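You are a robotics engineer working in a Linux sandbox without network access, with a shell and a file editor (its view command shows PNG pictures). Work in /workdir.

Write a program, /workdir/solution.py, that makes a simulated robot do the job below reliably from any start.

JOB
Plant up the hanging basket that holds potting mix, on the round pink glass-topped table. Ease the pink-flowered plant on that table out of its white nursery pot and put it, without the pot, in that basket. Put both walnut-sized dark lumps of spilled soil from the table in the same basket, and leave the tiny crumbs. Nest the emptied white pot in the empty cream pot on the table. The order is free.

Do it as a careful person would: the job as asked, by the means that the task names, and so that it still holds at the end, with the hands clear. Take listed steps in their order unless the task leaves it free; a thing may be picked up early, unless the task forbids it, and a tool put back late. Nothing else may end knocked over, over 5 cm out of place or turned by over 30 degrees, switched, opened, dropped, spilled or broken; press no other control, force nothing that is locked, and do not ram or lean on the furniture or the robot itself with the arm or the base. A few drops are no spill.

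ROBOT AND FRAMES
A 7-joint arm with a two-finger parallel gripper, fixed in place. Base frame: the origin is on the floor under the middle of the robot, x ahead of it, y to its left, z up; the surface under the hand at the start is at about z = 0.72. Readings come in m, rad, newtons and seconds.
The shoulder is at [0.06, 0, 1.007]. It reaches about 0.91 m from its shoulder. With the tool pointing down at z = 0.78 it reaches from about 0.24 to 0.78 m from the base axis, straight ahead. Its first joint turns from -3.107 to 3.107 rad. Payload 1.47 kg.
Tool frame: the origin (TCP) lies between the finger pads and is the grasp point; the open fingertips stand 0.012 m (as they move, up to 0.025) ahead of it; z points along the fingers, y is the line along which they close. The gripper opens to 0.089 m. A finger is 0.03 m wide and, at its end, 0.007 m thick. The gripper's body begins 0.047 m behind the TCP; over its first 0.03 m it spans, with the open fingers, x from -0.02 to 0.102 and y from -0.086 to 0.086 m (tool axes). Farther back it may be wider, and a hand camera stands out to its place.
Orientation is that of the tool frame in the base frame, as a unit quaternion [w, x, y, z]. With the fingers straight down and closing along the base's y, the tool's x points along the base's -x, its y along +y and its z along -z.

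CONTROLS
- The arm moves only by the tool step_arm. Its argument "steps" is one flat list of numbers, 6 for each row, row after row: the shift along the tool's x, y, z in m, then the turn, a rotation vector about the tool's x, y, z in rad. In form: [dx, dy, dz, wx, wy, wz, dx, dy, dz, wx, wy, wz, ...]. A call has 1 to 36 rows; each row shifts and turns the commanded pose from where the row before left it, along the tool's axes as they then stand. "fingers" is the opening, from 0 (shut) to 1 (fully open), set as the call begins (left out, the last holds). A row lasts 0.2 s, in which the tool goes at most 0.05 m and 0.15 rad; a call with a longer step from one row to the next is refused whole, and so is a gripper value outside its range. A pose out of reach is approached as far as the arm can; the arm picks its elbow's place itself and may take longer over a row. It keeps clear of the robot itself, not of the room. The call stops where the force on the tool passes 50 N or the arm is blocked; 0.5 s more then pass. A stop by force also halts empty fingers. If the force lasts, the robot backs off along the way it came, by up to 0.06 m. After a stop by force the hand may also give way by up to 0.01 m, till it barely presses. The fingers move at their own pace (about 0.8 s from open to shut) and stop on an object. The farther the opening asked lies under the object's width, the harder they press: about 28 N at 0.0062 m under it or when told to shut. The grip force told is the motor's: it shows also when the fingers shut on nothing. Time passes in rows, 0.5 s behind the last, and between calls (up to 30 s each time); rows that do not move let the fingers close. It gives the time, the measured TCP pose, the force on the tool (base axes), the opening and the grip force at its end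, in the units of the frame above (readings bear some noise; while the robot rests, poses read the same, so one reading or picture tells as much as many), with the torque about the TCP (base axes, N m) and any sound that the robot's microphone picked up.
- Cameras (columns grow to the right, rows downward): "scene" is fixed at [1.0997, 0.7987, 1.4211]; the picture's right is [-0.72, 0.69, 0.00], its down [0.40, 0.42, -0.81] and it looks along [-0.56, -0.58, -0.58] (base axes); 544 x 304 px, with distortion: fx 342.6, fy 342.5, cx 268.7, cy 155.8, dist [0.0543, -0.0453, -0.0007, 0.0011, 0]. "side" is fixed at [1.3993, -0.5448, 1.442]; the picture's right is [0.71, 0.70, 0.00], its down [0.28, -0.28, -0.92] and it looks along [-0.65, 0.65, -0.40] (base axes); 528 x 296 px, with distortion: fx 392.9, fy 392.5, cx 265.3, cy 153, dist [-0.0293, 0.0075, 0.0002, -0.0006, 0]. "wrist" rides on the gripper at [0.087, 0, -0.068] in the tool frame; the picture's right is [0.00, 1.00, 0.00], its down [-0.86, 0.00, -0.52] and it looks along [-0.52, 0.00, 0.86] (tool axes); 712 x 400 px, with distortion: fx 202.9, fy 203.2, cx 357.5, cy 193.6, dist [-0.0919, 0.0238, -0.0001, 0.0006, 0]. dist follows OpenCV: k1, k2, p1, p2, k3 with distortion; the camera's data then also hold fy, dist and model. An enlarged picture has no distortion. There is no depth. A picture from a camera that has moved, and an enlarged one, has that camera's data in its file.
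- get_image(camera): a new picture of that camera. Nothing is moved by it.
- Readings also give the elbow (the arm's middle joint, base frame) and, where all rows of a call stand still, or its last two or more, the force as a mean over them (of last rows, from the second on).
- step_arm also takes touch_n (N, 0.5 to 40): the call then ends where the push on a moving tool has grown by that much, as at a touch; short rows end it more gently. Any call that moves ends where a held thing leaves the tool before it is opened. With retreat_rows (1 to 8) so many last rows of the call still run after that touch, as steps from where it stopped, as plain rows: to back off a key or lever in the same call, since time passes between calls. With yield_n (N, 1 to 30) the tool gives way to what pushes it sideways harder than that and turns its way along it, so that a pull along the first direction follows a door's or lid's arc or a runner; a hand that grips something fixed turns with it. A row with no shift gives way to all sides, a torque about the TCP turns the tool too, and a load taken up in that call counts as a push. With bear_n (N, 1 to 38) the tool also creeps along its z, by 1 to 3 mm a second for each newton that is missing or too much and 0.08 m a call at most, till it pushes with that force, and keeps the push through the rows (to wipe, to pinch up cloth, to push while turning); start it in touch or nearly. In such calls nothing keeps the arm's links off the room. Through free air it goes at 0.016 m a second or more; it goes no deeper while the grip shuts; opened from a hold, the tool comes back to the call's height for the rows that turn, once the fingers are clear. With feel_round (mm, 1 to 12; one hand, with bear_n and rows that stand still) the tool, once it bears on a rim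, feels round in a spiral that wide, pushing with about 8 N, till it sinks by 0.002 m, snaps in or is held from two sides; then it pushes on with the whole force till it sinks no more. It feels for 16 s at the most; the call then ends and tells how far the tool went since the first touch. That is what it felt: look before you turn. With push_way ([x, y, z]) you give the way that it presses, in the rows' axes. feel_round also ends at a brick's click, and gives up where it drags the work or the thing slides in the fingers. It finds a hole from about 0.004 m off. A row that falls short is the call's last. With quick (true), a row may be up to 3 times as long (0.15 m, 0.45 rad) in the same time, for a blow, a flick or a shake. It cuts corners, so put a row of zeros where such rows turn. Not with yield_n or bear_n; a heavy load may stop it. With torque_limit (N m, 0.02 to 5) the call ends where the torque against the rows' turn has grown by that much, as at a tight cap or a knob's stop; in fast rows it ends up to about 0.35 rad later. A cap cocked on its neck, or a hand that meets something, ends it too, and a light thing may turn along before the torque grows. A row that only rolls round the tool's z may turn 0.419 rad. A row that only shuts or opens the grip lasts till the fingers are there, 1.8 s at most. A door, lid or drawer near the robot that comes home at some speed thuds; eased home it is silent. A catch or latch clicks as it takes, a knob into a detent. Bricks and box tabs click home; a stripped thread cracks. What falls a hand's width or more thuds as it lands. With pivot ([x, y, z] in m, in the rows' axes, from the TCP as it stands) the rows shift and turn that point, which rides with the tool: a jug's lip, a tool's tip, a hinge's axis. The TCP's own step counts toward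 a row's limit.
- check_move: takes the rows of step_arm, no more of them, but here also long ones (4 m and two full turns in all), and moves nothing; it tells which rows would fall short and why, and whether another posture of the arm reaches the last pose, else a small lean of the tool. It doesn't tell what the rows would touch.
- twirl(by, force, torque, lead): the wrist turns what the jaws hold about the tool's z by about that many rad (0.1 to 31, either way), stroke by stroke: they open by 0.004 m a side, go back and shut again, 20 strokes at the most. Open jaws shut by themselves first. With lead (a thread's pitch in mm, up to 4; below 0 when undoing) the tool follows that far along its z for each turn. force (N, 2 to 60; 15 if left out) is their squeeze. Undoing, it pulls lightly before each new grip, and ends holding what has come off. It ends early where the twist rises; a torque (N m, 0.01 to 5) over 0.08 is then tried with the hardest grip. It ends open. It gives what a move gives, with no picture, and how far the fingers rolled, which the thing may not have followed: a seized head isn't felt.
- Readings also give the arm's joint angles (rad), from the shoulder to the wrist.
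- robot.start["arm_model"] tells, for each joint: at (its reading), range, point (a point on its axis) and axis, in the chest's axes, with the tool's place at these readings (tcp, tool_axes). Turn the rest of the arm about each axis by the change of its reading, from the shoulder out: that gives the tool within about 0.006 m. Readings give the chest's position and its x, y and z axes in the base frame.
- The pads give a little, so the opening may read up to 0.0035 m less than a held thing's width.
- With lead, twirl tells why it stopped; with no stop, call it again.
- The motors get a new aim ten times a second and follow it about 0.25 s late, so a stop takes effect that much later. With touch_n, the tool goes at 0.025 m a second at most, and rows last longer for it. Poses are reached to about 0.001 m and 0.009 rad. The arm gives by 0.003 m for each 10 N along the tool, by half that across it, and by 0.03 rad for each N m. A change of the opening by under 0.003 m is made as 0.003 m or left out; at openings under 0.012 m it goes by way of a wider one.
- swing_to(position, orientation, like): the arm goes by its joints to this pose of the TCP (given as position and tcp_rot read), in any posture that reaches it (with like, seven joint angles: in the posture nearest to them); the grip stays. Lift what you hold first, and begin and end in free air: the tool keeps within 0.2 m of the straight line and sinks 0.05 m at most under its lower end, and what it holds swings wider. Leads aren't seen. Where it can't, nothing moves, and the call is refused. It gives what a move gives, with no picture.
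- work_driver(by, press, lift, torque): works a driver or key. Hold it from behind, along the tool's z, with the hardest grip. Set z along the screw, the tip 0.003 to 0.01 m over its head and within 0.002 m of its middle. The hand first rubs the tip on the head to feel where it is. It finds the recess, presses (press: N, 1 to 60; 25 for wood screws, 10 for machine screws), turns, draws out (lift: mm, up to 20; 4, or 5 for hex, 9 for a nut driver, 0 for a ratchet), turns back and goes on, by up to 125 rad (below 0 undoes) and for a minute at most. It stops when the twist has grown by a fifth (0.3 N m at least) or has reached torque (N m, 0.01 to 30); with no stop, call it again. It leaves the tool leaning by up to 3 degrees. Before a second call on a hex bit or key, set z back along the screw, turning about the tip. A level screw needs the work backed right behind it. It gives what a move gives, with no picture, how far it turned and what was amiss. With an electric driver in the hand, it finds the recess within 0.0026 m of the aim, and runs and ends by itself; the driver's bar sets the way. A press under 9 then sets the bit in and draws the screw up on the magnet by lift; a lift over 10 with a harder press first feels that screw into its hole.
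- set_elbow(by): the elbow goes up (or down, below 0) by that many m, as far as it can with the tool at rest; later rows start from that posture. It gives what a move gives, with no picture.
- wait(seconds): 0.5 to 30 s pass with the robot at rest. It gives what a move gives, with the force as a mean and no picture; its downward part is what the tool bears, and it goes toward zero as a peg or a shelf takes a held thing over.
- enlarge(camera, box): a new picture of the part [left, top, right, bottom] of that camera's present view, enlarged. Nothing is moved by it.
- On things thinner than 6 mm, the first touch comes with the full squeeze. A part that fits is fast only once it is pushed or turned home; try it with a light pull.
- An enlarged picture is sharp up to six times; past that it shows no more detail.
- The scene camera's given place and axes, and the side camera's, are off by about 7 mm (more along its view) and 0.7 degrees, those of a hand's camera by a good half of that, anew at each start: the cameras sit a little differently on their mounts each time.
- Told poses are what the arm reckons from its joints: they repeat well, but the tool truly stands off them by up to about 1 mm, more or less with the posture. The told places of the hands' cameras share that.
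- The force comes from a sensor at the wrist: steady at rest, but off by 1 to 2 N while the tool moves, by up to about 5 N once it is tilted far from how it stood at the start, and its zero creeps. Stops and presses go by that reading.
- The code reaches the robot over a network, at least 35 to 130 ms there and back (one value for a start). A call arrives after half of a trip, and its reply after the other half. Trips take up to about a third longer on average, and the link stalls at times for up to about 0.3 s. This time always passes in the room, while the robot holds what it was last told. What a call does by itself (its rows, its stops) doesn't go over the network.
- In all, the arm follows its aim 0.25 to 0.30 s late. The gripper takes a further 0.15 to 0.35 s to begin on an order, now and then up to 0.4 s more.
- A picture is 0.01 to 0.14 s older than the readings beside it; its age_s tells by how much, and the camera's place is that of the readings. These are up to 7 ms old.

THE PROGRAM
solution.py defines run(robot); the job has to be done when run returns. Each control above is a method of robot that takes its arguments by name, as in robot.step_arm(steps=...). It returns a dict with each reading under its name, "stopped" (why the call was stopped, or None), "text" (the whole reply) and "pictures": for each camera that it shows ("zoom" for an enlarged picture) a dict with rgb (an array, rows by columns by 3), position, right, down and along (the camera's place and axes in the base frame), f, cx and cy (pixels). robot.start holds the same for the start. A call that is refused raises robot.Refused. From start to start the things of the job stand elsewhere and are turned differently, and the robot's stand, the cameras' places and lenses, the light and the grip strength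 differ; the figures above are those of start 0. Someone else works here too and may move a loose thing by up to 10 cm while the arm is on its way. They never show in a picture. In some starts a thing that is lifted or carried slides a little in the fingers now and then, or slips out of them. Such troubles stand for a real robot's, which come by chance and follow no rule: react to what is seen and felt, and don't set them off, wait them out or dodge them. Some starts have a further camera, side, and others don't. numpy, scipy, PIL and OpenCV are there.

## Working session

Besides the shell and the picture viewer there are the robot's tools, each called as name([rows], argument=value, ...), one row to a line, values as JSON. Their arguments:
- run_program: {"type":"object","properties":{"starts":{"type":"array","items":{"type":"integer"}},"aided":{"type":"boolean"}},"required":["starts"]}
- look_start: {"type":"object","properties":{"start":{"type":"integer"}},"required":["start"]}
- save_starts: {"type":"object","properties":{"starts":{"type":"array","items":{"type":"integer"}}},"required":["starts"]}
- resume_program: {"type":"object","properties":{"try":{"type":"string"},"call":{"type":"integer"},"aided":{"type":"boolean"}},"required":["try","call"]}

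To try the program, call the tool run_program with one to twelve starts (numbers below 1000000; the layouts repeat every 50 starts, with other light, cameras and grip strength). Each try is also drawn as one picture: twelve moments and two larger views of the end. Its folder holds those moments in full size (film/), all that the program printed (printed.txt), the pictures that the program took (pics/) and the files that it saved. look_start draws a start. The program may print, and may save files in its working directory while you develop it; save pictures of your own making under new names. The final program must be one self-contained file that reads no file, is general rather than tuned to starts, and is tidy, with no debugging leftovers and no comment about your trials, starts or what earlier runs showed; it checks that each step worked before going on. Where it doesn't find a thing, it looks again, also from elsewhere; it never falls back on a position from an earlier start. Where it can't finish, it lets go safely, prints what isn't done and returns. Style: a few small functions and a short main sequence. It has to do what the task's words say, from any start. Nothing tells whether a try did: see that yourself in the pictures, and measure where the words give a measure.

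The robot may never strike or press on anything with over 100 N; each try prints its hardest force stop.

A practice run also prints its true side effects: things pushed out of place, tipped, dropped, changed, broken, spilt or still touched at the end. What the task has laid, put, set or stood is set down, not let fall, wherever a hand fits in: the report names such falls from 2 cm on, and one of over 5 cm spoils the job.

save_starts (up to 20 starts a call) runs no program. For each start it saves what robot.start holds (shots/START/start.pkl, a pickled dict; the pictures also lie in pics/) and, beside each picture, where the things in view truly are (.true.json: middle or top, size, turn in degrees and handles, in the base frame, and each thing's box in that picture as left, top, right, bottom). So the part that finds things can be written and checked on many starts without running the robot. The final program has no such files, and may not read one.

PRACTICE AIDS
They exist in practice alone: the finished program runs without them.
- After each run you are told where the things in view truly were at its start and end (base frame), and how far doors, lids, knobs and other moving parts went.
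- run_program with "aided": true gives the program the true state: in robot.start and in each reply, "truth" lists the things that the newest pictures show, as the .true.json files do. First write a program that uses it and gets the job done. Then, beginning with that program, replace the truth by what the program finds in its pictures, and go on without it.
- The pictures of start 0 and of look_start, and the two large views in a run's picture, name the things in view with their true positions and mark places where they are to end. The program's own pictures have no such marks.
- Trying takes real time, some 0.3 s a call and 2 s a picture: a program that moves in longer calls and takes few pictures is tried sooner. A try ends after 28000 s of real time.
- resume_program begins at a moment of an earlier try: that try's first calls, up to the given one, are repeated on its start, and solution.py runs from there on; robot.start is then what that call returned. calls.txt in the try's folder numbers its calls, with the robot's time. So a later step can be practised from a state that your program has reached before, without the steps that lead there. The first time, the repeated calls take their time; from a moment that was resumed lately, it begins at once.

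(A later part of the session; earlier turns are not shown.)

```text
truly, at the end (base frame, m): pink calibrachoa plant middle [0.69, 0.502, 0.842], turned -59.0 degrees; planted hanging basket middle [0.643, 0.415, 0.798], turned -35.0 degrees; soil clod middle [0.575, 0.426, 0.809], turned 170.0 degrees; soil clod middle [0.564, 0.449, 0.793], turned 138.0 degrees; pink calibrachoa nursery pot middle [0.672, 0.091, 0.818], turned 168.0 degrees; spare nursery pot middle [0.672, 0.092, 0.781], turned -45.0 degrees; pink calibrachoa shoots middle [0.69, 0.47, 0.973], turned to -0.5 degrees (shut 0.0, open -50.0); pink calibrachoa shoots middle [0.637, 0.55, 0.942], turned to -5.8 degrees (shut 0.0, open -50.0); plant label middle [0.382, 0.409, 0.89], turned 51.0 degrees; plant food jar lid middle [0.36, 0.428, 0.88], turned -39.0 degrees; pink calibrachoa shoots middle [0.758, 0.511, 0.966], turned to 0.6 degrees (shut 0.0, open -50.0); pink calibrachoa shoots middle [0.714, 0.59, 0.948], turned to 0.8 degrees (shut 0.0, open -50.0); plant food jar middle [0.36, 0.428, 0.803], turned -39.0 degrees; basket hanger cord middle [0.462, 0.427, 0.723]; basket hanger hook middle [0.445, 0.509, 0.723], turned 15.0 degrees; soil crumb middle [0.346, 0.253, 0.725], turned -46.0 degrees
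truly, parts that move: pink calibrachoa shoots turns from 0 (shut) to -50 (open) degrees: 0.1 at the start, 0.1 to 0.1 on the way, 0.1 at the end; pink calibrachoa shoots turns from 0 (shut) to -50 (open) degrees: 0.1 at the start, 0.1 to 0.1 on the way, 0.1 at the end; pink calibrachoa shoots turns from 0 (shut) to -50 (open) degrees: 0.2 at the start, 0.2 to 0.2 on the way, 0.2 at the end; pink calibrachoa shoots turns from 0 (shut) to -50 (open) degrees: 0.2 at the start, 0.2 to 0.2 on the way, 0.2 at the end; pink calibrachoa shoots turns from 0 (shut) to -50 (open) degrees: -7 at the start, -7 to -7 on the way, -7 at the end; pink calibrachoa shoots turns from 0 (shut) to -50 (open) degrees: 0.1 at the start, 0.1 to 0.1 on the way, 0.1 at the end; pink calibrachoa shoots turns from 0 (shut) to -50 (open) degrees: 0.2 at the start, 0.2 to 0.2 on the way, 0.2 at the end; pink calibrachoa shoots turns from 0 (shut) to -50 (open) degrees: 0.2 at the start, 0.2 to 0.2 on the way, 0.2 at the end

start 119: the program ran to its end; ended at 412 s after 227 calls; force stops 0; side effects: none; picture: runs/137_start119/film.png
truly, at the start (base frame, m): pink calibrachoa plant middle [0.378, 0.193, 0.776], turned -45.0 degrees; planted hanging basket middle [0.643, 0.415, 0.798], turned -35.0 degrees; soil clod middle [0.516, 0.083, 0.736], turned -102.0 degrees; soil clod middle [0.588, 0.04, 0.732], turned 88.0 degrees; pink calibrachoa nursery pot middle [0.378, 0.193, 0.781], turned -165.0 degrees; spare nursery pot middle [0.672, 0.092, 0.781], turned -45.0 degrees; pink calibrachoa shoots middle [0.383, 0.132, 0.896], turned to 0.1 degrees (shut 0.0, open -50.0); pink calibrachoa shoots middle [0.438, 0.189, 0.904], turned to 0.1 degrees (shut 0.0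, open -50.0); pink calibrachoa shoots middle [0.376, 0.256, 0.901], turned to 0.2 degrees (shut 0.0, open -50.0); pink calibrachoa shoots middle [0.307, 0.202, 0.874], turned to 0.2 degrees (shut 0.0, open -50.0); plant label middle [0.382, 0.409, 0.89], turned 51.0 degrees; plant food jar lid middle [0.36, 0.428, 0.88], turned -39.0 degrees; plant food jar middle [0.36, 0.428, 0.803], turned -39.0 degrees
truly, at the end (base frame, m): pink calibrachoa plant middle [0.684, 0.488, 0.839], turned -65.0 degrees; planted hanging basket middle [0.643, 0.415, 0.798], turned -35.0 degrees; soil clod middle [0.572, 0.396, 0.822], turned 4.0 degrees; soil clod middle [0.57, 0.444, 0.787], turned 165.0 degrees; pink calibrachoa nursery pot middle [0.668, 0.089, 0.818], turned 172.0 degrees; spare nursery pot middle [0.668, 0.09, 0.781], turned -44.0 degrees; pink calibrachoa shoots middle [0.676, 0.458, 0.97], turned to -0.6 degrees (shut 0.0, open -50.0); pink calibrachoa shoots middle [0.632, 0.543, 0.936], turned to -5.1 degrees (shut 0.0, open -50.0); plant label middle [0.382, 0.409, 0.89], turned 51.0 degrees; plant food jar lid middle [0.36, 0.428, 0.88], turned -39.0 degrees; pink calibrachoa shoots middle [0.748, 0.492, 0.965], turned to 0.6 degrees (shut 0.0, open -50.0); pink calibrachoa shoots middle [0.713, 0.575, 0.945], turned to 0.8 degrees (shut 0.0, open -50.0); plant food jar middle [0.36, 0.428, 0.803], turned -39.0 degrees; basket hanger cord middle [0.462, 0.427, 0.723]; basket hanger hook middle [0.445, 0.509, 0.723], turned 15.0 degrees; soil crumb middle [0.346, 0.255, 0.725], turned -45.0 degrees
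truly, parts that move: pink calibrachoa shoots turns from 0 (shut) to -50 (open) degrees: 0.1 at the start, 0.1 to 0.1 on the way, 0.1 at the end; pink calibrachoa shoots turns from 0 (shut) to -50 (open) degrees: 0.1 at the start, 0.1 to 0.1 on the way, 0.1 at the end; pink calibrachoa shoots turns from 0 (shut) to -50 (open) degrees: 0.2 at the start, 0.2 to 0.2 on the way, 0.2 at the end; pink calibrachoa shoots turns from 0 (shut) to -50 (open) degrees: 0.2 at the start, 0.2 to 0.2 on the way, 0.2 at the end; green begonia shoots turns from 0 (shut) to -50 (open) degrees: 0 at the start, 0 to 0 on the way, 0 at the end; pink calibrachoa shoots turns from 0 (shut) to -50 (open) degrees: -9.1 at the start, -9.1 to -9.1 on the way, -9.1 at the end; pink calibrachoa shoots turns from 0 (shut) to -50 (open) degrees: 0.2 at the start, 0.2 to 0.2 on the way, 0.2 at the end; pink calibrachoa shoots turns from 0 (shut) to -50 (open) degrees: 0.1 at the start, 0.1 to 0.1 on the way, 0.1 at the end

start 120: the program ran to its end; ended at 454 s after 242 calls; force stops 0; side effects: none; picture: runs/137_start120/film.png
truly, at the start (base frame, m): pink calibrachoa plant middle [0.413, 0.229, 0.776], turned -45.0 degrees; planted hanging basket middle [0.679, 0.45, 0.798], turned -35.0 degrees; soil clod middle [0.54, 0.186, 0.736], turned -125.0 degrees; soil clod middle [0.521, 0.062, 0.732], turned 43.0 degrees; pink calibrachoa nursery pot middle [0.413, 0.229, 0.781], turned -165.0 degrees; spare nursery pot middle [0.707, 0.128, 0.781], turned -45.0 degrees; pink calibrachoa shoots middle [0.473, 0.225, 0.904], turned to 0.1 degrees (shut 0.0, open -50.0); pink calibrachoa shoots middle [0.411, 0.292, 0.901], turned to 0.2 degrees (shut 0.0, open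 -50.0); pink calibrachoa shoots middle [0.419, 0.167, 0.896], turned to 0.1 degrees (shut 0.0, open -50.0); pink calibrachoa shoots middle [0.343, 0.237, 0.874], turned to 0.2 degrees (shut 0.0, open -50.0); plant label middle [0.417, 0.444, 0.89], turned 51.0 degrees; plant food jar lid middle [0.395, 0.464, 0.88], turned -39.0 degrees; plant food jar middle [0.395, 0.464, 0.803], turned -39.0 degrees; soil crumb middle [0.339, 0.375, 0.724], turned -45.0 degrees; basket hanger cord middle [0.498, 0.462, 0.723]
truly, at the end (base frame, m): pink calibrachoa plant middle [0.706, 0.488, 0.837], turned -70.0 degrees; planted hanging basket middle [0.679, 0.45, 0.798], turned -35.0 degrees; soil clod middle [0.596, 0.449, 0.809], turned 24.0 degrees; soil clod middle [0.6, 0.483, 0.796], turned -4.0 degrees; pink calibrachoa nursery pot middle [0.706, 0.126, 0.818], turned 170.0 degrees; spare nursery pot middle [0.706, 0.126, 0.781], turned -45.0 degrees; pink calibrachoa shoots middle [0.692, 0.417, 0.957], turned to -1.7 degrees (shut 0.0, open -50.0); pink calibrachoa shoots middle [0.621, 0.453, 0.916], turned to -1.2 degrees (shut 0.0, open -50.0); pink calibrachoa shoots middle [0.647, 0.37, 0.875], turned to -13.8 degrees (shut 0.0, open -50.0); pink calibrachoa shoots middle [0.712, 0.358, 0.892], turned to 0.5 degrees (shut 0.0, open -50.0); plant label middle [0.417, 0.444, 0.89], turned 51.0 degrees; plant food jar lid middle [0.395, 0.464, 0.88], turned -39.0 degrees; plant food jar middle [0.395, 0.464, 0.803], turned -39.0 degrees; basket hanger cord middle [0.498, 0.462, 0.723]
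truly, parts that move: pink calibrachoa shoots turns from 0 (shut) to -50 (open) degrees: 0.1 at the start, 0.1 to 0.1 on the way, 0.1 at the end; pink calibrachoa shoots turns from 0 (shut) to -50 (open) degrees: 0.2 at the start, 0.2 to 0.2 on the way, 0.2 at the end; pink calibrachoa shoots turns from 0 (shut) to -50 (open) degrees: 0.1 at the start, -7.8 to 0.1 on the way, -7.8 at the end; pink calibrachoa shoots turns from 0 (shut) to -50 (open) degrees: 0.2 at the start, 0.2 to 0.2 on the way, 0.2 at the end; pink calibrachoa shoots turns from 0 (shut) to -50 (open) degrees: 0.3 at the start, 0.3 to 0.3 on the way, 0.3 at the end; pink calibrachoa shoots turns from 0 (shut) to -50 (open) degrees: -9.6 at the start, -9.6 to -9.6 on the way, -9.6 at the end; pink calibrachoa shoots turns from 0 (shut) to -50 (open) degrees: 0.1 at the start, 0.1 to 0.1 on the way, 0.1 at the end; pink calibrachoa shoots turns from 0 (shut) to -50 (open) degrees: 0.2 at the start, 0.2 to 0.2 on the way, 0.2 at the end
plant_up: it slipped out of the fingers

start 121: the program ran to its end; ended at 422 s after 227 calls; force stops 0; side effects: none; picture: runs/137_start121/film.png
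truly, at the start (base frame, m): pink calibrachoa plant middle [0.378, 0.193, 0.776], turned -45.0 degrees; planted hanging basket middle [0.643, 0.415, 0.798], turned -35.0 degrees; soil clod middle [0.469, 0.043, 0.736], turned 85.0 degrees; soil clod middle [0.537, 0.111, 0.732], turned 132.0 degrees; pink calibrachoa nursery pot middle [0.378, 0.193, 0.781], turned -165.0 degrees; spare nursery pot middle [0.672, 0.092, 0.781], turned -45.0 degrees; pink calibrachoa shoots middle [0.383, 0.132, 0.896], turned to 0.1 degrees (shut 0.0, open -50.0); pink calibrachoa shoots middle [0.438, 0.189, 0.904], turned to 0.1 degrees (shut 0.0, open -50.0); pink calibrachoa shoots middle [0.307, 0.202, 0.874], turned to 0.2 degrees (shut 0.0, open -50.0); pink calibrachoa shoots middle [0.376, 0.256, 0.901], turned to 0.2 degrees (shut 0.0, open -50.0)
truly, at the end (base frame, m): pink calibrachoa plant middle [0.68, 0.488, 0.843], turned -65.0 degrees; planted hanging basket middle [0.643, 0.415, 0.798], turned -35.0 degrees; soil clod middle [0.566, 0.391, 0.82], turned 164.0 degrees; soil clod middle [0.565, 0.443, 0.794], turned 151.0 degrees; pink calibrachoa nursery pot middle [0.669, 0.09, 0.818], turned 170.0 degrees; spare nursery pot middle [0.669, 0.091, 0.781], turned -42.0 degrees; pink calibrachoa shoots middle [0.663, 0.457, 0.972], turned to -0.4 degrees (shut 0.0, open -50.0); pink calibrachoa shoots middle [0.621, 0.541, 0.937], turned to -6.3 degrees (shut 0.0, open -50.0); plant label middle [0.382, 0.409, 0.89], turned 51.0 degrees; plant food jar lid middle [0.36, 0.428, 0.88], turned -39.0 degrees; pink calibrachoa shoots middle [0.734, 0.491, 0.973], turned to 0.5 degrees (shut 0.0, open -50.0); pink calibrachoa shoots middle [0.7, 0.574, 0.951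], turned to 0.7 degrees (shut 0.0, open -50.0); plant food jar middle [0.36, 0.428, 0.803], turned -39.0 degrees; basket hanger cord middle [0.462, 0.427, 0.723]; basket hanger hook middle [0.445, 0.509, 0.723], turned 15.0 degrees; soil crumb middle [0.346, 0.255, 0.725], turned -45.0 degrees
truly, parts that move: pink calibrachoa shoots turns from 0 (shut) to -50 (open) degrees: 0.1 at the start, 0.1 to 0.1 on the way, 0.1 at the end; pink calibrachoa shoots turns from 0 (shut) to -50 (open) degrees: 0.1 at the start, 0.1 to 0.1 on the way, 0.1 at the end; pink calibrachoa shoots turns from 0 (shut) to -50 (open) degrees: 0.2 at the start, 0.2 to 0.2 on the way, 0.2 at the end; pink calibrachoa shoots turns from 0 (shut) to -50 (open) degrees: 0.2 at the start, 0.2 to 0.2 on the way, 0.2 at the end; pink calibrachoa shoots turns from 0 (shut) to -50 (open) degrees: -8.6 at the start, -8.6 to -8.6 on the way, -8.6 at the end; pink calibrachoa shoots turns from 0 (shut) to -50 (open) degrees: 0.2 at the start, 0.2 to 0.2 on the way, 0.2 at the end; pink calibrachoa shoots turns from 0 (shut) to -50 (open) degrees: 0.1 at the start, 0.1 to 0.1 on the way, 0.1 at the end; pink calibrachoa shoots turns from 0 (shut) to -50 (open) degrees: 0.2 at the start, 0.2 to 0.2 on the way, 0.2 at the end

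start 122: the program ran to its end; ended at 425 s after 233 calls; force stops 0; side effects: none; picture: runs/137_start122/film.png
truly, at the start (base frame, m): pink calibrachoa plant middle [0.378, 0.193, 0.776], turned -45.0 degrees; planted hanging basket middle [0.643, 0.415, 0.798], turned -35.0 degrees; soil clod middle [0.44, 0.053, 0.736], turned 108.0 degrees; soil clod middle [0.556, 0.063, 0.732], turned 25.0 degrees; pink calibrachoa nursery pot middle [0.378, 0.193, 0.781], turned -165.0 degrees; spare nursery pot middle [0.672, 0.092, 0.781], turned -45.0 degrees; pink calibrachoa shoots middle [0.376, 0.256, 0.901], turned to 0.2 degrees (shut 0.0, open -50.0); pink calibrachoa shoots middle [0.438, 0.189, 0.904], turned to 0.1 degrees (shut 0.0, open -50.0); pink calibrachoa shoots middle [0.383, 0.132, 0.896], turned to 0.1 degrees (shut 0.0, open -50.0); pink calibrachoa shoots middle [0.307, 0.202, 0.874], turned to 0.2 degrees (shut 0.0, open -50.0); plant label middle [0.382, 0.409, 0.89], turned 51.0 degrees; plant food jar lid middle [0.36, 0.428, 0.88], turned -39.0 degrees; plant food jar middle [0.36, 0.428, 0.803], turned -39.0 degrees; soil crumb middle [0.304, 0.34, 0.724], turned -45.0 degrees; basket hanger cord middle [0.462, 0.427, 0.723]
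truly, at the end (base frame, m): pink calibrachoa plant middle [0.69, 0.501, 0.845], turned -68.0 degrees; planted hanging basket middle [0.643, 0.415, 0.798], turned -35.0 degrees; soil clod middle [0.568, 0.397, 0.82], turned 157.0 degrees; soil clod middle [0.559, 0.433, 0.787], turned -156.0 degrees; pink calibrachoa nursery pot middle [0.67, 0.092, 0.816], turned 171.0 degrees; spare nursery pot middle [0.67, 0.092, 0.781], turned -45.0 degrees; pink calibrachoa shoots middle [0.682, 0.465, 0.974], turned to -0.4 degrees (shut 0.0, open -50.0); plant label middle [0.382, 0.409, 0.89], turned 51.0 degrees; pink calibrachoa shoots middle [0.641, 0.553, 0.944], turned to -4.3 degrees (shut 0.0, open -50.0); plant food jar lid middle [0.36, 0.428, 0.88], turned -39.0 degrees; pink calibrachoa shoots middle [0.755, 0.496, 0.97], turned to 0.6 degrees (shut 0.0, open -50.0); pink calibrachoa shoots middle [0.724, 0.581, 0.954], turned to 1.1 degrees (shut 0.0, open -50.0); plant food jar middle [0.36, 0.428, 0.803], turned -39.0 degrees; basket hanger cord middle [0.462, 0.427, 0.723]; basket hanger hook middle [0.445, 0.509, 0.723], turned 15.0 degrees; soil crumb middle [0.3, 0.307, 0.725], turned -45.0 degrees
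truly, parts that move: pink calibrachoa shoots turns from 0 (shut) to -50 (open) degrees: 0.2 at the start, 0.2 to 0.2 on the way, 0.2 at the end; pink calibrachoa shoots turns from 0 (shut) to -50 (open) degrees: 0.1 at the start, 0.1 to 0.1 on the way, 0.1 at the end; pink calibrachoa shoots turns from 0 (shut) to -50 (open) degrees: 0.1 at the start, 0.1 to 0.1 on the way, 0.1 at the end; pink calibrachoa shoots turns from 0 (shut) to -50 (open) degrees: 0.2 at the start, 0.2 to 0.2 on the way, 0.2 at the end; pink calibrachoa shoots turns from 0 (shut) to -50 (open) degrees: -8.5 at the start, -8.5 to -8.5 on the way, -8.5 at the end; pink calibrachoa shoots turns from 0 (shut) to -50 (open) degrees: 0.2 at the start, 0.2 to 0.2 on the way, 0.2 at the end; pink calibrachoa shoots turns from 0 (shut) to -50 (open) degrees: 0.1 at the start, 0.1 to 0.1 on the way, 0.1 at the end; pink calibrachoa shoots turns from 0 (shut) to -50 (open) degrees: 0.2 at the start, 0.2 to 0.2 on the way, 0.2 at the end
nest: the pot is no longer there

start 123: the program ran to its end; ended at 445 s after 238 calls; force stops 0; side effects: none; picture: runs/137_start123/film.png
truly, at the start (base frame, m): pink calibrachoa plant middle [0.378, 0.193, 0.776], turned -45.0 degrees; planted hanging basket middle [0.644, 0.414, 0.798], turned -35.0 degrees; soil clod middle [0.511, 0.12, 0.736], turned -180.0 degrees; soil clod middle [0.582, 0.043, 0.732], turned -156.0 degrees; pink calibrachoa nursery pot middle [0.378, 0.193, 0.781], turned -165.0 degrees; spare nursery pot middle [0.672, 0.092, 0.781], turned -45.0 degrees; pink calibrachoa shoots middle [0.384, 0.132, 0.896], turned to 0.1 degrees (shut 0.0, open -50.0)
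truly, at the end (base frame, m): pink calibrachoa plant middle [0.689, 0.494, 0.842], turned -69.0 degrees; planted hanging basket middle [0.643, 0.414, 0.798], turned -35.0 degrees; soil clod middle [0.562, 0.421, 0.805], turned -122.0 degrees; soil clod middle [0.567, 0.451, 0.79], turned -43.0 degrees; pink calibrachoa nursery pot middle [0.672, 0.09, 0.818], turned 166.0 degrees; spare nursery pot middle [0.672, 0.09, 0.781], turned -45.0 degrees; pink calibrachoa shoots middle [0.683, 0.456, 0.971], turned to -0.6 degrees (shut 0.0, open -50.0); plant label middle [0.382, 0.409, 0.89], turned 51.0 degrees; pink calibrachoa shoots middle [0.642, 0.546, 0.941], turned to -2.3 degrees (shut 0.0, open -50.0); plant food jar lid middle [0.36, 0.428, 0.88], turned -39.0 degrees; pink calibrachoa shoots middle [0.757, 0.484, 0.965], turned to 0.5 degrees (shut 0.0, open -50.0); pink calibrachoa shoots middle [0.728, 0.571, 0.952], turned to 0.9 degrees (shut 0.0, open -50.0); plant food jar middle [0.36, 0.428, 0.803], turned -39.0 degrees; basket hanger cord middle [0.463, 0.427, 0.723]; basket hanger hook middle [0.445, 0.509, 0.723], turned 15.0 degrees; soil crumb middle [0.345, 0.253, 0.725], turned -46.0 degrees
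truly, parts that move: pink calibrachoa shoots turns from 0 (shut) to -50 (open) degrees: 0.1 at the start, 0.1 to 0.1 on the way, 0.1 at the end; pink calibrachoa shoots turns from 0 (shut) to -50 (open) degrees: 0.1 at the start, 0.1 to 0.1 on the way, 0.1 at the end; pink calibrachoa shoots turns from 0 (shut) to -50 (open) degrees: 0.1 at the start, 0.1 to 0.1 on the way, 0.1 at the end; pink calibrachoa shoots turns from 0 (shut) to -50 (open) degrees: 0.2 at the start, 0.2 to 0.2 on the way, 0.2 at the end; pink calibrachoa shoots turns from 0 (shut) to -50 (open) degrees: 0.2 at the start, 0.2 to 0.2 on the way, 0.2 at the end; pink calibrachoa shoots turns from 0 (shut) to -50 (open) degrees: -6.1 at the start, -6.1 to -6.1 on the way, -6.1 at the end; pink calibrachoa shoots turns from 0 (shut) to -50 (open) degrees: 0.1 at the start, 0.1 to 0.1 on the way, 0.1 at the end; pink calibrachoa shoots turns from 0 (shut) to -50 (open) degrees: 0.2 at the start, 0.2 to 0.2 on the way, 0.2 at the end
gather_clod: the lump is no longer there

start 124: the program ran to its end; ended at 533 s after 277 calls; force stops 0; side effects: soil clod broken; picture: runs/137_start124/film.png
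truly, at the start (base frame, m): pink calibrachoa plant middle [0.413, 0.158, 0.776], turned -45.0 degrees; planted hanging basket middle [0.679, 0.379, 0.798], turned -35.0 degrees; soil clod middle [0.48, 0.051, 0.736], turned 13.0 degrees; soil clod middle [0.549, 0.109, 0.732], turned 15.0 degrees; pink calibrachoa nursery pot middle [0.413, 0.158, 0.781], turned -165.0 degrees; spare nursery pot middle [0.707, 0.057, 0.781], turned -45.0 degrees; plant food jar lid middle [0.395, 0.393, 0.88], turned -39.0 degrees; plant label middle [0.417, 0.373, 0.89], turned 51.0 degrees; pink calibrachoa shoots middle [0.412, 0.221, 0.901], turned to 0.2 degrees (shut 0.0, open -50.0); pink calibrachoa shoots middle [0.343, 0.166, 0.874], turned to 0.2 degrees (shut 0.0, open -50.0); plant food jar middle [0.395, 0.393, 0.803], turned -39.0 degrees; pink calibrachoa shoots middle [0.474, 0.154, 0.904], turned to 0.1 degrees (shut 0.0, open -50.0); pink calibrachoa shoots middle [0.419, 0.096, 0.896], turned to 0.1 degrees (shut 0.0, open -50.0)
truly, at the end (base frame, m): pink calibrachoa plant middle [0.724, 0.459, 0.844], turned -76.0 degrees; planted hanging basket middle [0.679, 0.379, 0.798], turned -35.0 degrees; soil clod middle [0.599, 0.39, 0.805], turned 7.0 degrees; soil clod middle [0.603, 0.413, 0.79], turned -37.0 degrees; pink calibrachoa nursery pot middle [0.703, 0.054, 0.818], turned 174.0 degrees; spare nursery pot middle [0.703, 0.054, 0.781], turned -41.0 degrees; pink calibrachoa shoots middle [0.688, 0.413, 0.966], turned to -0.2 degrees (shut 0.0, open -50.0); plant label middle [0.417, 0.373, 0.89], turned 51.0 degrees; pink calibrachoa shoots middle [0.665, 0.507, 0.941], turned to -6.7 degrees (shut 0.0, open -50.0); plant food jar lid middle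 [0.395, 0.393, 0.88], turned -39.0 degrees; pink calibrachoa shoots middle [0.764, 0.434, 0.978], turned to 0.6 degrees (shut 0.0, open -50.0); pink calibrachoa shoots middle [0.746, 0.524, 0.966], turned to 1.1 degrees (shut 0.0, open -50.0); plant food jar middle [0.395, 0.393, 0.803], turned -39.0 degrees; basket hanger cord middle [0.498, 0.391, 0.723]; basket hanger hook middle [0.481, 0.474, 0.723], turned 15.0 degrees
truly, parts that move: pink calibrachoa shoots turns from 0 (shut) to -50 (open) degrees: 0.2 at the start, 0.2 to 0.2 on the way, 0.2 at the end; pink calibrachoa shoots turns from 0 (shut) to -50 (open) degrees: 0.2 at the start, 0.2 to 0.2 on the way, 0.2 at the end; pink calibrachoa shoots turns from 0 (shut) to -50 (open) degrees: 0.1 at the start, 0.1 to 0.1 on the way, 0.1 at the end; pink calibrachoa shoots turns from 0 (shut) to -50 (open) degrees: 0.1 at the start, 0.1 to 0.1 on the way, 0.1 at the end; pink calibrachoa shoots turns from 0 (shut) to -50 (open) degrees: 0.2 at the start, 0.2 to 0.2 on the way, 0.2 at the end; pink calibrachoa shoots turns from 0 (shut) to -50 (open) degrees: -9.5 at the start, -9.5 to -9.5 on the way, -9.5 at the end; pink calibrachoa shoots turns from 0 (shut) to -50 (open) degrees: 0.1 at the start, 0.1 to 0.1 on the way, 0.1 at the end; pink calibrachoa shoots turns from 0 (shut) to -50 (open) degrees: 0.2 at the start, 0.2 to 0.2 on the way, 0.2 at the end
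gather_clod: it slipped out of the fingers
gather_clod: it slipped out of the fingers

start 125: the program ran to its end; ended at 655 s after 435 calls; force stops 0; side effects: soil clod on the floor; picture: runs/137_start125/film.png
truly, at the start (base frame, m): pink calibrachoa plant middle [0.342, 0.228, 0.776], turned -45.0 degrees; planted hanging basket middle [0.608, 0.45, 0.798], turned -35.0 degrees; soil clod middle [0.416, 0.08, 0.736], turned 21.0 degrees; soil clod middle [0.524, 0.148, 0.732], turned -77.0 degrees; pink calibrachoa nursery pot middle [0.342, 0.229, 0.781], turned -165.0 degrees; spare nursery pot middle [0.636, 0.128, 0.781], turned -45.0 degrees; pink calibrachoa shoots middle [0.348, 0.167, 0.896], turned to 0.1 degrees (shut 0.0, open -50.0); pink calibrachoa shoots middle [0.403, 0.225, 0.904], turned to 0.1 degrees (shut 0.0, open -50.0); pink calibrachoa shoots middle [0.272, 0.237, 0.874], turned to 0.2 degrees (shut 0.0, open -50.0); pink calibrachoa shoots middle [0.341, 0.292, 0.901], turned to 0.2 degrees (shut 0.0, open -50.0)
truly, at the end (base frame, m): pink calibrachoa plant middle [0.649, 0.531, 0.834], turned -63.0 degrees; planted hanging basket middle [0.608, 0.45, 0.798], turned -35.0 degrees; soil clod middle [0.272, -0.392, 0.016], turned 91.0 degrees; soil clod middle [0.564, 0.375, 0.809], turned 131.0 degrees; pink calibrachoa nursery pot middle [0.635, 0.126, 0.818], turned 173.0 degrees; spare nursery pot middle [0.635, 0.126, 0.781], turned -45.0 degrees; pink calibrachoa shoots middle [0.66, 0.493, 0.962], turned to 0.7 degrees (shut 0.0, open -50.0); pink calibrachoa shoots middle [0.605, 0.579, 0.936], turned to -0.9 degrees (shut 0.0, open -50.0); plant label middle [0.346, 0.444, 0.89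], turned 51.0 degrees; plant food jar lid middle [0.324, 0.464, 0.88], turned -39.0 degrees; pink calibrachoa shoots middle [0.73, 0.53, 0.949], turned to 0.6 degrees (shut 0.0, open -50.0); pink calibrachoa shoots middle [0.69, 0.613, 0.939], turned to 0.8 degrees (shut 0.0, open -50.0); plant food jar middle [0.324, 0.464, 0.803], turned -39.0 degrees; basket hanger cord middle [0.427, 0.462, 0.723]; basket hanger hook middle [0.41, 0.545, 0.723], turned 15.0 degrees
truly, parts that move: pink calibrachoa shoots turns from 0 (shut) to -50 (open) degrees: 0.1 at the start, 0.1 to 0.1 on the way, 0.1 at the end; pink calibrachoa shoots turns from 0 (shut) to -50 (open) degrees: 0.1 at the start, 0.1 to 0.1 on the way, 0.1 at the end; pink calibrachoa shoots turns from 0 (shut) to -50 (open) degrees: 0.2 at the start, 0.2 to 0.2 on the way, 0.2 at the end; pink calibrachoa shoots turns from 0 (shut) to -50 (open) degrees: 0.2 at the start, 0.2 to 0.2 on the way, 0.2 at the end; pink calibrachoa shoots turns from 0 (shut) to -50 (open) degrees: -8.4 at the start, -8.4 to -8.4 on the way, -8.4 at the end; pink calibrachoa shoots turns from 0 (shut) to -50 (open) degrees: 0.1 at the start, 0.1 to 0.1 on the way, 0.1 at the end; pink calibrachoa shoots turns from 0 (shut) to -50 (open) degrees: 0.2 at the start, 0.2 to 0.2 on the way, 0.2 at the end; pink calibrachoa shoots turns from 0 (shut) to -50 (open) degrees: 0.2 at the start, 0.2 to 0.2 on the way, 0.2 at the end
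gather_clod: missed the lump
gather_clod: there is no room for the hand
gather_clod: there is no room for the hand
gather_clod: there is no room for the hand
gather_clod: there is no room for the hand
gather_clod: there is no room for the hand
gather_clod: there is no room for the hand
gather_clod: there is no room for the hand
gather_clod: there is no room for the hand
gather_clod: there is no room for the hand
not done: both lumps of soil in the basket

start 126: the program ran to its end; ended at 412 s after 224 calls; force stops 0; side effects: none; picture: runs/137_start126/film.png
truly, at the start (base frame, m): pink calibrachoa plant middle [0.378, 0.193, 0.776], turned -45.0 degrees; planted hanging basket middle [0.643, 0.415, 0.798], turned -35.0 degrees; soil clod middle [0.439, 0.005, 0.737], turned -51.0 degrees; soil clod middle [0.55, 0.103, 0.732], turned -111.0 degrees; pink calibrachoa nursery pot middle [0.378, 0.193, 0.781], turned -165.0 degrees; spare nursery pot middle [0.672, 0.092, 0.781], turned -45.0 degrees; pink calibrachoa shoots middle [0.383, 0.132, 0.896], turned to 0.1 degrees (shut 0.0, open -50.0); pink calibrachoa shoots middle [0.438, 0.189, 0.904], turned to 0.1 degrees (shut 0.0, open -50.0); pink calibrachoa shoots middle [0.307, 0.202, 0.874], turned to 0.2 degrees (shut 0.0, open -50.0); pink calibrachoa shoots middle [0.376, 0.256, 0.901], turned to 0.2 degrees (shut 0.0, open -50.0)
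truly, at the end (base frame, m): pink calibrachoa plant middle [0.697, 0.508, 0.838], turned -54.0 degrees; planted hanging basket middle [0.644, 0.415, 0.798], turned -35.0 degrees; soil clod middle [0.568, 0.446, 0.8], turned -59.0 degrees; soil clod middle [0.563, 0.411, 0.807], turned 148.0 degrees; pink calibrachoa nursery pot middle [0.672, 0.093, 0.821], turned 179.0 degrees; spare nursery pot middle [0.672, 0.093, 0.781], turned -44.0 degrees; plant label middle [0.382, 0.409, 0.89], turned 51.0 degrees; plant food jar lid middle [0.36, 0.428, 0.88], turned -39.0 degrees; pink calibrachoa shoots middle [0.665, 0.563, 0.942], turned to -3.8 degrees (shut 0.0, open -50.0); pink calibrachoa shoots middle [0.73, 0.489, 0.967], turned to -0.3 degrees (shut 0.0, open -50.0); plant food jar middle [0.36, 0.428, 0.803], turned -39.0 degrees; pink calibrachoa shoots middle [0.74, 0.607, 0.927], turned to 0.9 degrees (shut 0.0, open -50.0); pink calibrachoa shoots middle [0.792, 0.532, 0.94], turned to 0.5 degrees (shut 0.0, open -50.0); basket hanger cord middle [0.462, 0.427, 0.723]; basket hanger hook middle [0.445, 0.509, 0.723], turned 15.0 degrees; soil crumb middle [0.345, 0.253, 0.725], turned -46.0 degrees
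truly, parts that move: pink calibrachoa shoots turns from 0 (shut) to -50 (open) degrees: 0.1 at the start, 0.1 to 0.1 on the way, 0.1 at the end; pink calibrachoa shoots turns from 0 (shut) to -50 (open) degrees: 0.1 at the start, 0.1 to 0.1 on the way, 0.1 at the end; pink calibrachoa shoots turns from 0 (shut) to -50 (open) degrees: 0.2 at the start, 0.2 to 0.2 on the way, 0.2 at the end; pink calibrachoa shoots turns from 0 (shut) to -50 (open) degrees: 0.2 at the start, 0.2 to 0.2 on the way, 0.2 at the end; pink calibrachoa shoots turns from 0 (shut) to -50 (open) degrees: -6.5 at the start, -6.5 to -6.5 on the way, -6.5 at the end; pink calibrachoa shoots turns from 0 (shut) to -50 (open) degrees: 0.1 at the start, 0.1 to 0.1 on the way, 0.1 at the end; pink calibrachoa shoots turns from 0 (shut) to -50 (open) degrees: 0.2 at the start, 0.2 to 0.2 on the way, 0.2 at the end; pink calibrachoa shoots turns from 0 (shut) to -50 (open) degrees: 0.2 at the start, 0.2 to 0.2 on the way, 0.2 at the end
```

```bash
cd /workdir
ls; cat b.sh fin.sh; cat src/d_debug.py
```

```text
an97.py
b.sh
ball.py
bloss.npy
branch_cases.pkl
cal.npy
com.py
cs.py
cw.py
cw2.py
e1.py
e10.py
e11.py
e12.py
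e13.py
e14.py
e15.py
e16.py
e17.py
e18.py
e19.py
e2.py
e20.py
e21.py
e22.py
e23.py
e24.py
e25.py
e26.py
e27.py
e28.py
e29.py
e3.py
e30.py
e31.py
e32.py
e33.py
e34.py
e35.py
e36.py
e37.py
e38.py
e39.py
e4.py
e40.py
e41.py
e42.py
e5.py
e6.py
e7.py
e8.py
e9.py
ends_136.png
f.sh
fin.sh
hmap.py
kin1.py
kin2.py
kin3.py
lay.py
lib.py
mk.sh
mkjob.py
mkp.sh
mv.py
o.png
o1.png
o_map.png
ortho.py
pics
pics.py
place.py
pour.py
runs
shots
show.sh
solution.py
src
src_ctx10
src_ctx11
src_ctx12
src_ctx13
src_ctx14
src_ctx15
src_ctx16
src_ctx7
src_ctx8
src_ctx9
st0.py
st1.py
st2.py
st3.py
st4.py
st5.py
st6.py
st7.py
start0
sum.sh
ta.py
tb.py
tb2.py
tb3.py
tb4.py
tc.py
tcal.py
te.py
te2.py
te3.py
te4.py
th.py
tilt.py
tk.py
tl.py
tn.py
tools.py
trial.py
trial2.py
tw.py
tz.py
tz2.py
tz3.py
unused.py
v
v1.png
vt.py
#!/bin/bash
cd /workdir/src; cat "$@" > ../solution.py; python3 -m pyflakes ../solution.py 2>/dev/null | head; python3 -c "import ast;ast.parse(open('/workdir/solution.py').read())"
#!/bin/bash
cd /workdir; cat src/a_core.py src/b_view.py src/c_task.py > solution.py; awk 'length>120{print "long", FNR}' solution.py; python3 unused.py solution.py; python3 -c "import solution"


main = run
LOG = open('log.txt', 'w')
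np.set_printoptions(precision=3, suppress=True, linewidth=200)
def log(*a): print(*a, file=LOG, flush=True)
SHORT = {'pink calibrachoa plant': 'pl', 'pink calibrachoa nursery pot': 'pot', 'spare nursery pot': 'cr', 'planted hanging basket': 'bk', 'soil clod': 'cl', 'plant food jar': 'jar', 'plant label': 'lab'}
KEYS = {'stopped', 'text', 'time_s', 'position', 'tcp_rot', 'ft_force', 'wrist_torque', 'grip_width', 'finger_force', 'joint angles', 'elbow', 'chest position', 'chest axes', 'pictures', 'arm_model', 'truth', 'taken'}
class Spy:
    def __init__(s, robot):
        s.robot = robot; s.start = dict(robot.start); s.start.setdefault('arm_model', None); s.last = robot.start; s.Refused = robot.Refused; s.seen = {}; s.n = 0
    def __getattr__(s, name):
        def call(**k):
            r = s.last = getattr(s.robot, name)(**k); s.n += 1; ch = []
            for t in r.get('truth', []):
                if t['name'] in SHORT:
                    key = SHORT[t['name']] + ('%d' % (t['size'][0] * 1000) if t['name'] == 'soil clod' else '')
                    v = np.r_[t['centre'], t['tilt'] / 1000, t['yaw'] / 3000]
                    if key not in s.seen or np.abs(v - s.seen[key]).max() > 0.0025:
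                        s.seen[key] = v; ch.append('%s(%d %d %d t%d y%d)' % (key, *np.round(v[:3] * 1000), t['tilt'], t['yaw']))
            sh = [t for t in r.get('truth', []) if t['name'] == 'pink calibrachoa shoots']
            bent = sorted(int(t['now']) for t in sh if abs(t['now']) > 11)
            if bent: ch.append('sh%s' % bent)
            ch += ['%s=%s' % (k, str(r[k])[:60]) for k in r if k not in KEYS and not k.startswith('joints allow') and 'times' not in k and k != 'mean force' and not k.startswith('stopped')]
            if 'position' in r:
                log(s.n, '(%d %d %d)' % tuple(np.round(np.array(r['position']) * 1000)), 'F%.0f,%.0f,%.0f' % tuple(r['ft_force']), 'w%.1f/%.0f' % (r['grip_width'] * 1000, r['finger_force']), 'j %.1f %.1f %.1f' % tuple(np.array(r['joint angles'])[[0, 2, 6]]), (r['stopped'] or '')[8:44], *[r[k] for k in r if 'sound' in k], *ch)
            elif ch: log(s.n, name, *ch)
            return r
        return call
import pickle, sys, builtins
TRUE = {}
def true_ball(T):
    pl = [t for t in T if t['name'] == 'pink calibrachoa plant']; sh = [t for t in T if t['name'] == 'pink calibrachoa shoots']
    if not pl or len(sh) < 4: return None
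    c = np.array(pl[0]['centre']); ax = [np.array(t['axis']) for t in sh]
    A = unit(max((np.cross(x, y) for x in ax for y in ax), key=np.linalg.norm)); A *= np.sign(A @ (np.array(sh[0]['pivot']) - c))
    t = min(sh, key=lambda t: (np.array(t['centre']) - c) @ A); d = np.array(t['pivot']) - c
    e = unit(np.cross(t['axis'], A)); br = turn(A, 20) @ (e * np.sign(e @ d)); top = unit(UP - A * A[2] + 1e-9)
    return c, A, np.degrees(np.arctan2(br @ np.cross(top, A), br @ top))
def mm(v): return '(%s)' % ' '.join('%.0f' % (x * 1000) for x in v)
def instrument():
    view = Job.view
    def view2(job):
        v = view(job); r = job.robot.last; job.count = getattr(job, 'count', 0) + 1; T = r.get('truth', [])
        for n in {t['name'] for t in T}: TRUE[n] = [t for t in T if t['name'] == n]
        if true_ball(T): TRUE['ball'] = true_ball(T)
        who = sys._getframe(1).f_code.co_name
        if who == 'carry_plant' and true_ball(T):
            c, A, b = true_ball(T); A_ = job.arm.R.T @ A; log('SEE truehold h%.0f dip %.1f side %.1f' % (1000 * ((job.arm.p - c) @ A + 0.0525), np.degrees(np.arctan2(-A_[2], -A_[0])), np.degrees(A_[1])))
        if who == 'look': who = getattr(sys._getframe(1).f_locals['see'], '__name__', 'x').strip('<>')
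        pickle.dump(dict(tag=who, pic=r['pictures']['wrist'], truth=T, p=job.arm.p, R=job.arm.R, width=job.arm.width, mounting=job.mounting.copy(), table=job.table, basket=job.basket, pots=dict(job.pots), plant=job.plant), open('snap%02d_%s.pkl' % (job.count, who), 'wb'))
        return v
    Job.view = view2
    def err(name, p): return mm(min((p[:2] - t['centre'][:2] for t in TRUE[name]), key=np.linalg.norm)) if name in TRUE else mm(p)
    POTS = dict(white='pink calibrachoa nursery pot', cream='spare nursery pot')
    shares = []
    for fn in ('find_upright', 'find_lying', 'find_table'):
        def wrap(f):
            def g(*a, **k):
                r = f(*a, **k); shares.append('%.2f' % r[-1]); return r
            return g
        globals()[fn] = wrap(globals()[fn])
    def told(name, text):
        f = getattr(Job, name)
        def g(job, *a, **k):
            r = f(job, *a, **k)
            try: t = text(job, *a)
            except Exception as e: t = ''
            log('SEE', name[4:], 'ok' if r else 'NO', t, *shares); shares.clear(); return r
        g.__name__ = name; setattr(Job, name, g)
    told('see_table', lambda j, v: 'T' + mm(j.table[:2]) + ' B' + err('planted hanging basket', j.basket) + ' ahead %.0f' % j.ahead)
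    told('see_mounting', lambda j, v: mm(j.mounting[:2]))
    told('see_pot', lambda j, v, n, *a: n + err(POTS[n], j.pots[n]))
    told('see_clods', lambda j, v: ' '.join(err('soil clod', c) for c in j.clods))
    def ball(j, v):
        f, ax = j.plant
        if 'ball' not in TRUE: return mm(f) + ' az %.0f branch %.0f' % (azimuth_of(ax[:, 2]), j.branch)
        c, A, b = TRUE['ball']; t = mm(f + 0.0525 * ax[:, 2] - c) + ' daz %.0f tilt %.0f branch %.0f/%.0f' % (wrapped(azimuth_of(ax[:, 2]) - azimuth_of(A)), np.degrees(np.arccos(A[2])), j.branch, b)
        return t
    told('see_pots', lambda j, v: ('FALLEN ' if j.fallen else '') + err(POTS['white'], j.pots['white']))
    told('see_ball', ball); told('see_planted', lambda j, v: '')
    for fn in PHASES:
        def wrap(f, fn=fn):
            def g(*a, **k):
                log('PHASE', fn); return f(*a, **k)
            g.__name__ = fn; return g
        if fn in globals(): globals()[fn] = wrap(globals()[fn])
    cw = clod_outline
    def cw2(v, c):
        e, a = cw(v, c); t = min(TRUE.get('soil clod', [dict(centre=c, yaw=0, size=[0], tilt=0)]), key=lambda t: apart(t['centre'], c))
        pickle.dump(dict(zoom=SPY.last['pictures']['zoom'], clod=c, truth=t), open('zoom%03d.pkl' % SPY.n, 'wb'))
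        log('SEE cl%.0f %.0fx%.0f a%.0f%s' % (t['size'][0] * 1000, *(1000 * e), wrapped(2 * (a - t['yaw'])) / 2, ' t%d' % t['tilt'] if t['tilt'] > 9 else '')); return e, a
    globals()['clod_outline'] = cw2
    mh = measure_hold
    def mh2(*a):
        h = mh(*a); log('SEE hold', np.array(h)); return h
    globals()['measure_hold'] = mh2
    bw = best_way
    def bw2(arm, ways, width, obstacles, *a):
        poses = bw(arm, ways, width, obstacles, *a); g = clearance(poses, width, obstacles)
        log('SEE' if g < 0.005 else 'way', 'gap %.0f' % (g * 1000), sys._getframe(1).f_code.co_name); return poses
    globals()['best_way'] = bw2
    grip = Arm.grip
    def grip2(arm, w):
        grip(arm, w); who = sys._getframe(1).f_code.co_name
        if who in ('close_on_clod', 'grasp_ball') and (arm.squeeze > 0.7 or SPY.last['stopped']): log('SEE g%.1f:%.1f/%.0f%s' % (w * 1000, arm.width * 1000, arm.squeeze, 'L' if SPY.last['stopped'] else ''))
    Arm.grip = grip2
PHASES = ('grasp_clod', 'carry_clod', 'grasp_potted', 'pour', 'stand_pot', 'right_pot', 'pinch_pot', 'grasp_ball', 'carry_plant', 'bed_in', 'leave_plant', 'stand_clear', 'pick_up_fallen')
def print(*a, **k):
    if k: return builtins.print(*a, **k)
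    log('PRINT', *a)
def run(robot):
    global NO
    NO = STARTS.get((round(robot.start['position'][0], 3), round(robot.start['position'][1], 3)))
    log('START', NO, list(robot.start['pictures'])); instrument()
    global SPY; SPY = Spy(robot)
    try: globals().get('probe', main)(SPY)
    except Exception as e:
        import traceback; log('EXC', traceback.format_exc()[-700:]); builtins.print('EXC', repr(e)[:90])
    if 'ball' in TRUE: log('END tilt %.0f' % np.degrees(np.arccos(TRUE['ball'][1][2])), np.round(TRUE['ball'][1], 2))
STARTS= {(0.338, 0.413): 0, (0.377, 0.272): 1, (0.359, -0.105): 2, (0.373, 0.01): 3, (0.213, 0.411): 4, (0.387, 0.055): 5, (0.391, -0.043): 6, (0.364, 0.018): 7, (0.366, 0.139): 8, (0.294, 0.126): 9, (0.291, 0.36): 10, (0.336, 0.415): 11, (0.44, 0.185): 12, (0.335, 0.143): 13, (0.417, 0.25): 14, (0.354, -0.101): 15, (0.39, -0.028): 16, (0.38, -0.043): 17, (0.361, 0.152): 18, (0.383, -0.08): 19, (0.397, 0.253): 20, (0.303, 0.103): 21, (0.381, 0.075): 22, (0.313, 0.215): 23, (0.185, 0.307): 24, (0.374, 0.273): 25, (0.394, 0.033): 26, (0.346, 0.406): 27, (0.251, 0.441): 28, (0.388, 0.005): 29, (0.368, 0.31): 30, (0.188, 0.413): 31, (0.352, 0.267): 32, (0.377, 0.105): 33, (0.377, 0.378): 34, (0.383, -0.083): 35, (0.216, 0.423): 36, (0.12, 0.447): 37, (0.384, 0.079): 38, (0.372, 0.121): 39, (0.22, 0.411): 40, (0.474, 0.246): 41, (0.249, 0.333): 42, (0.438, 0.176): 43, (0.344, 0.246): 44, (0.356, 0.398): 45, (0.409, 0.051): 46, (0.383, -0.021): 47, (0.36, 0.155): 48, (0.372, 0.275): 49}
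ST0={'arm_model': {'at': [0.97564, 0.08762, 0.00279, 1.50901, -0.00105, 1.54601, -2.16386], 'range': [[-3.05433, 3.05433], [-2.02458, 2.05949], [-3.05433, 3.05433], [-0.05236, 3.15905], [-3.05433, 3.05433], [-1.65806, 3.10669], [-3.05433, 3.05433]], 'point': [[0.06, 0.0, 0.0], [0.06, 0.0, 0.0], [0.0744, 0.0212, 0.2919], [0.1036, 0.0646, 0.2873], [0.2959, 0.3503, 0.3559], [0.2959, 0.3503, 0.3559], [0.3383, 0.4132, 0.2589]], 'axis': [[0.0, 0.0, 1.0], [-0.8281, 0.5606, 0.0], [0.049, 0.0724, 0.9962], [-0.8296, 0.5583, 0.0002], [0.5582, 0.8293, -0.0258], [-0.8296, 0.5583, -0.0008], [0.0002, -0.0012, -1.0]], 'slides': [False, False, False, False, False, False, False], 'tcp': [0.3383, 0.413, 0.1091], 'tool_axes': [[-1.0, -0.0006, -0.0002], [-0.0006, 1.0, -0.0012], [0.0002, -0.0012, -1.0]]}, 'chest position': [-0.0001, -0.0, 1.0069], 'position': [0.3382, 0.4131, 1.116], 'tcp_rot': [0.0, -0.001, 1.0, -0.001]}

_K = Kinematics
def Kinematics(start): return _K(start if start['time_s'] == 0 else ST0)
```

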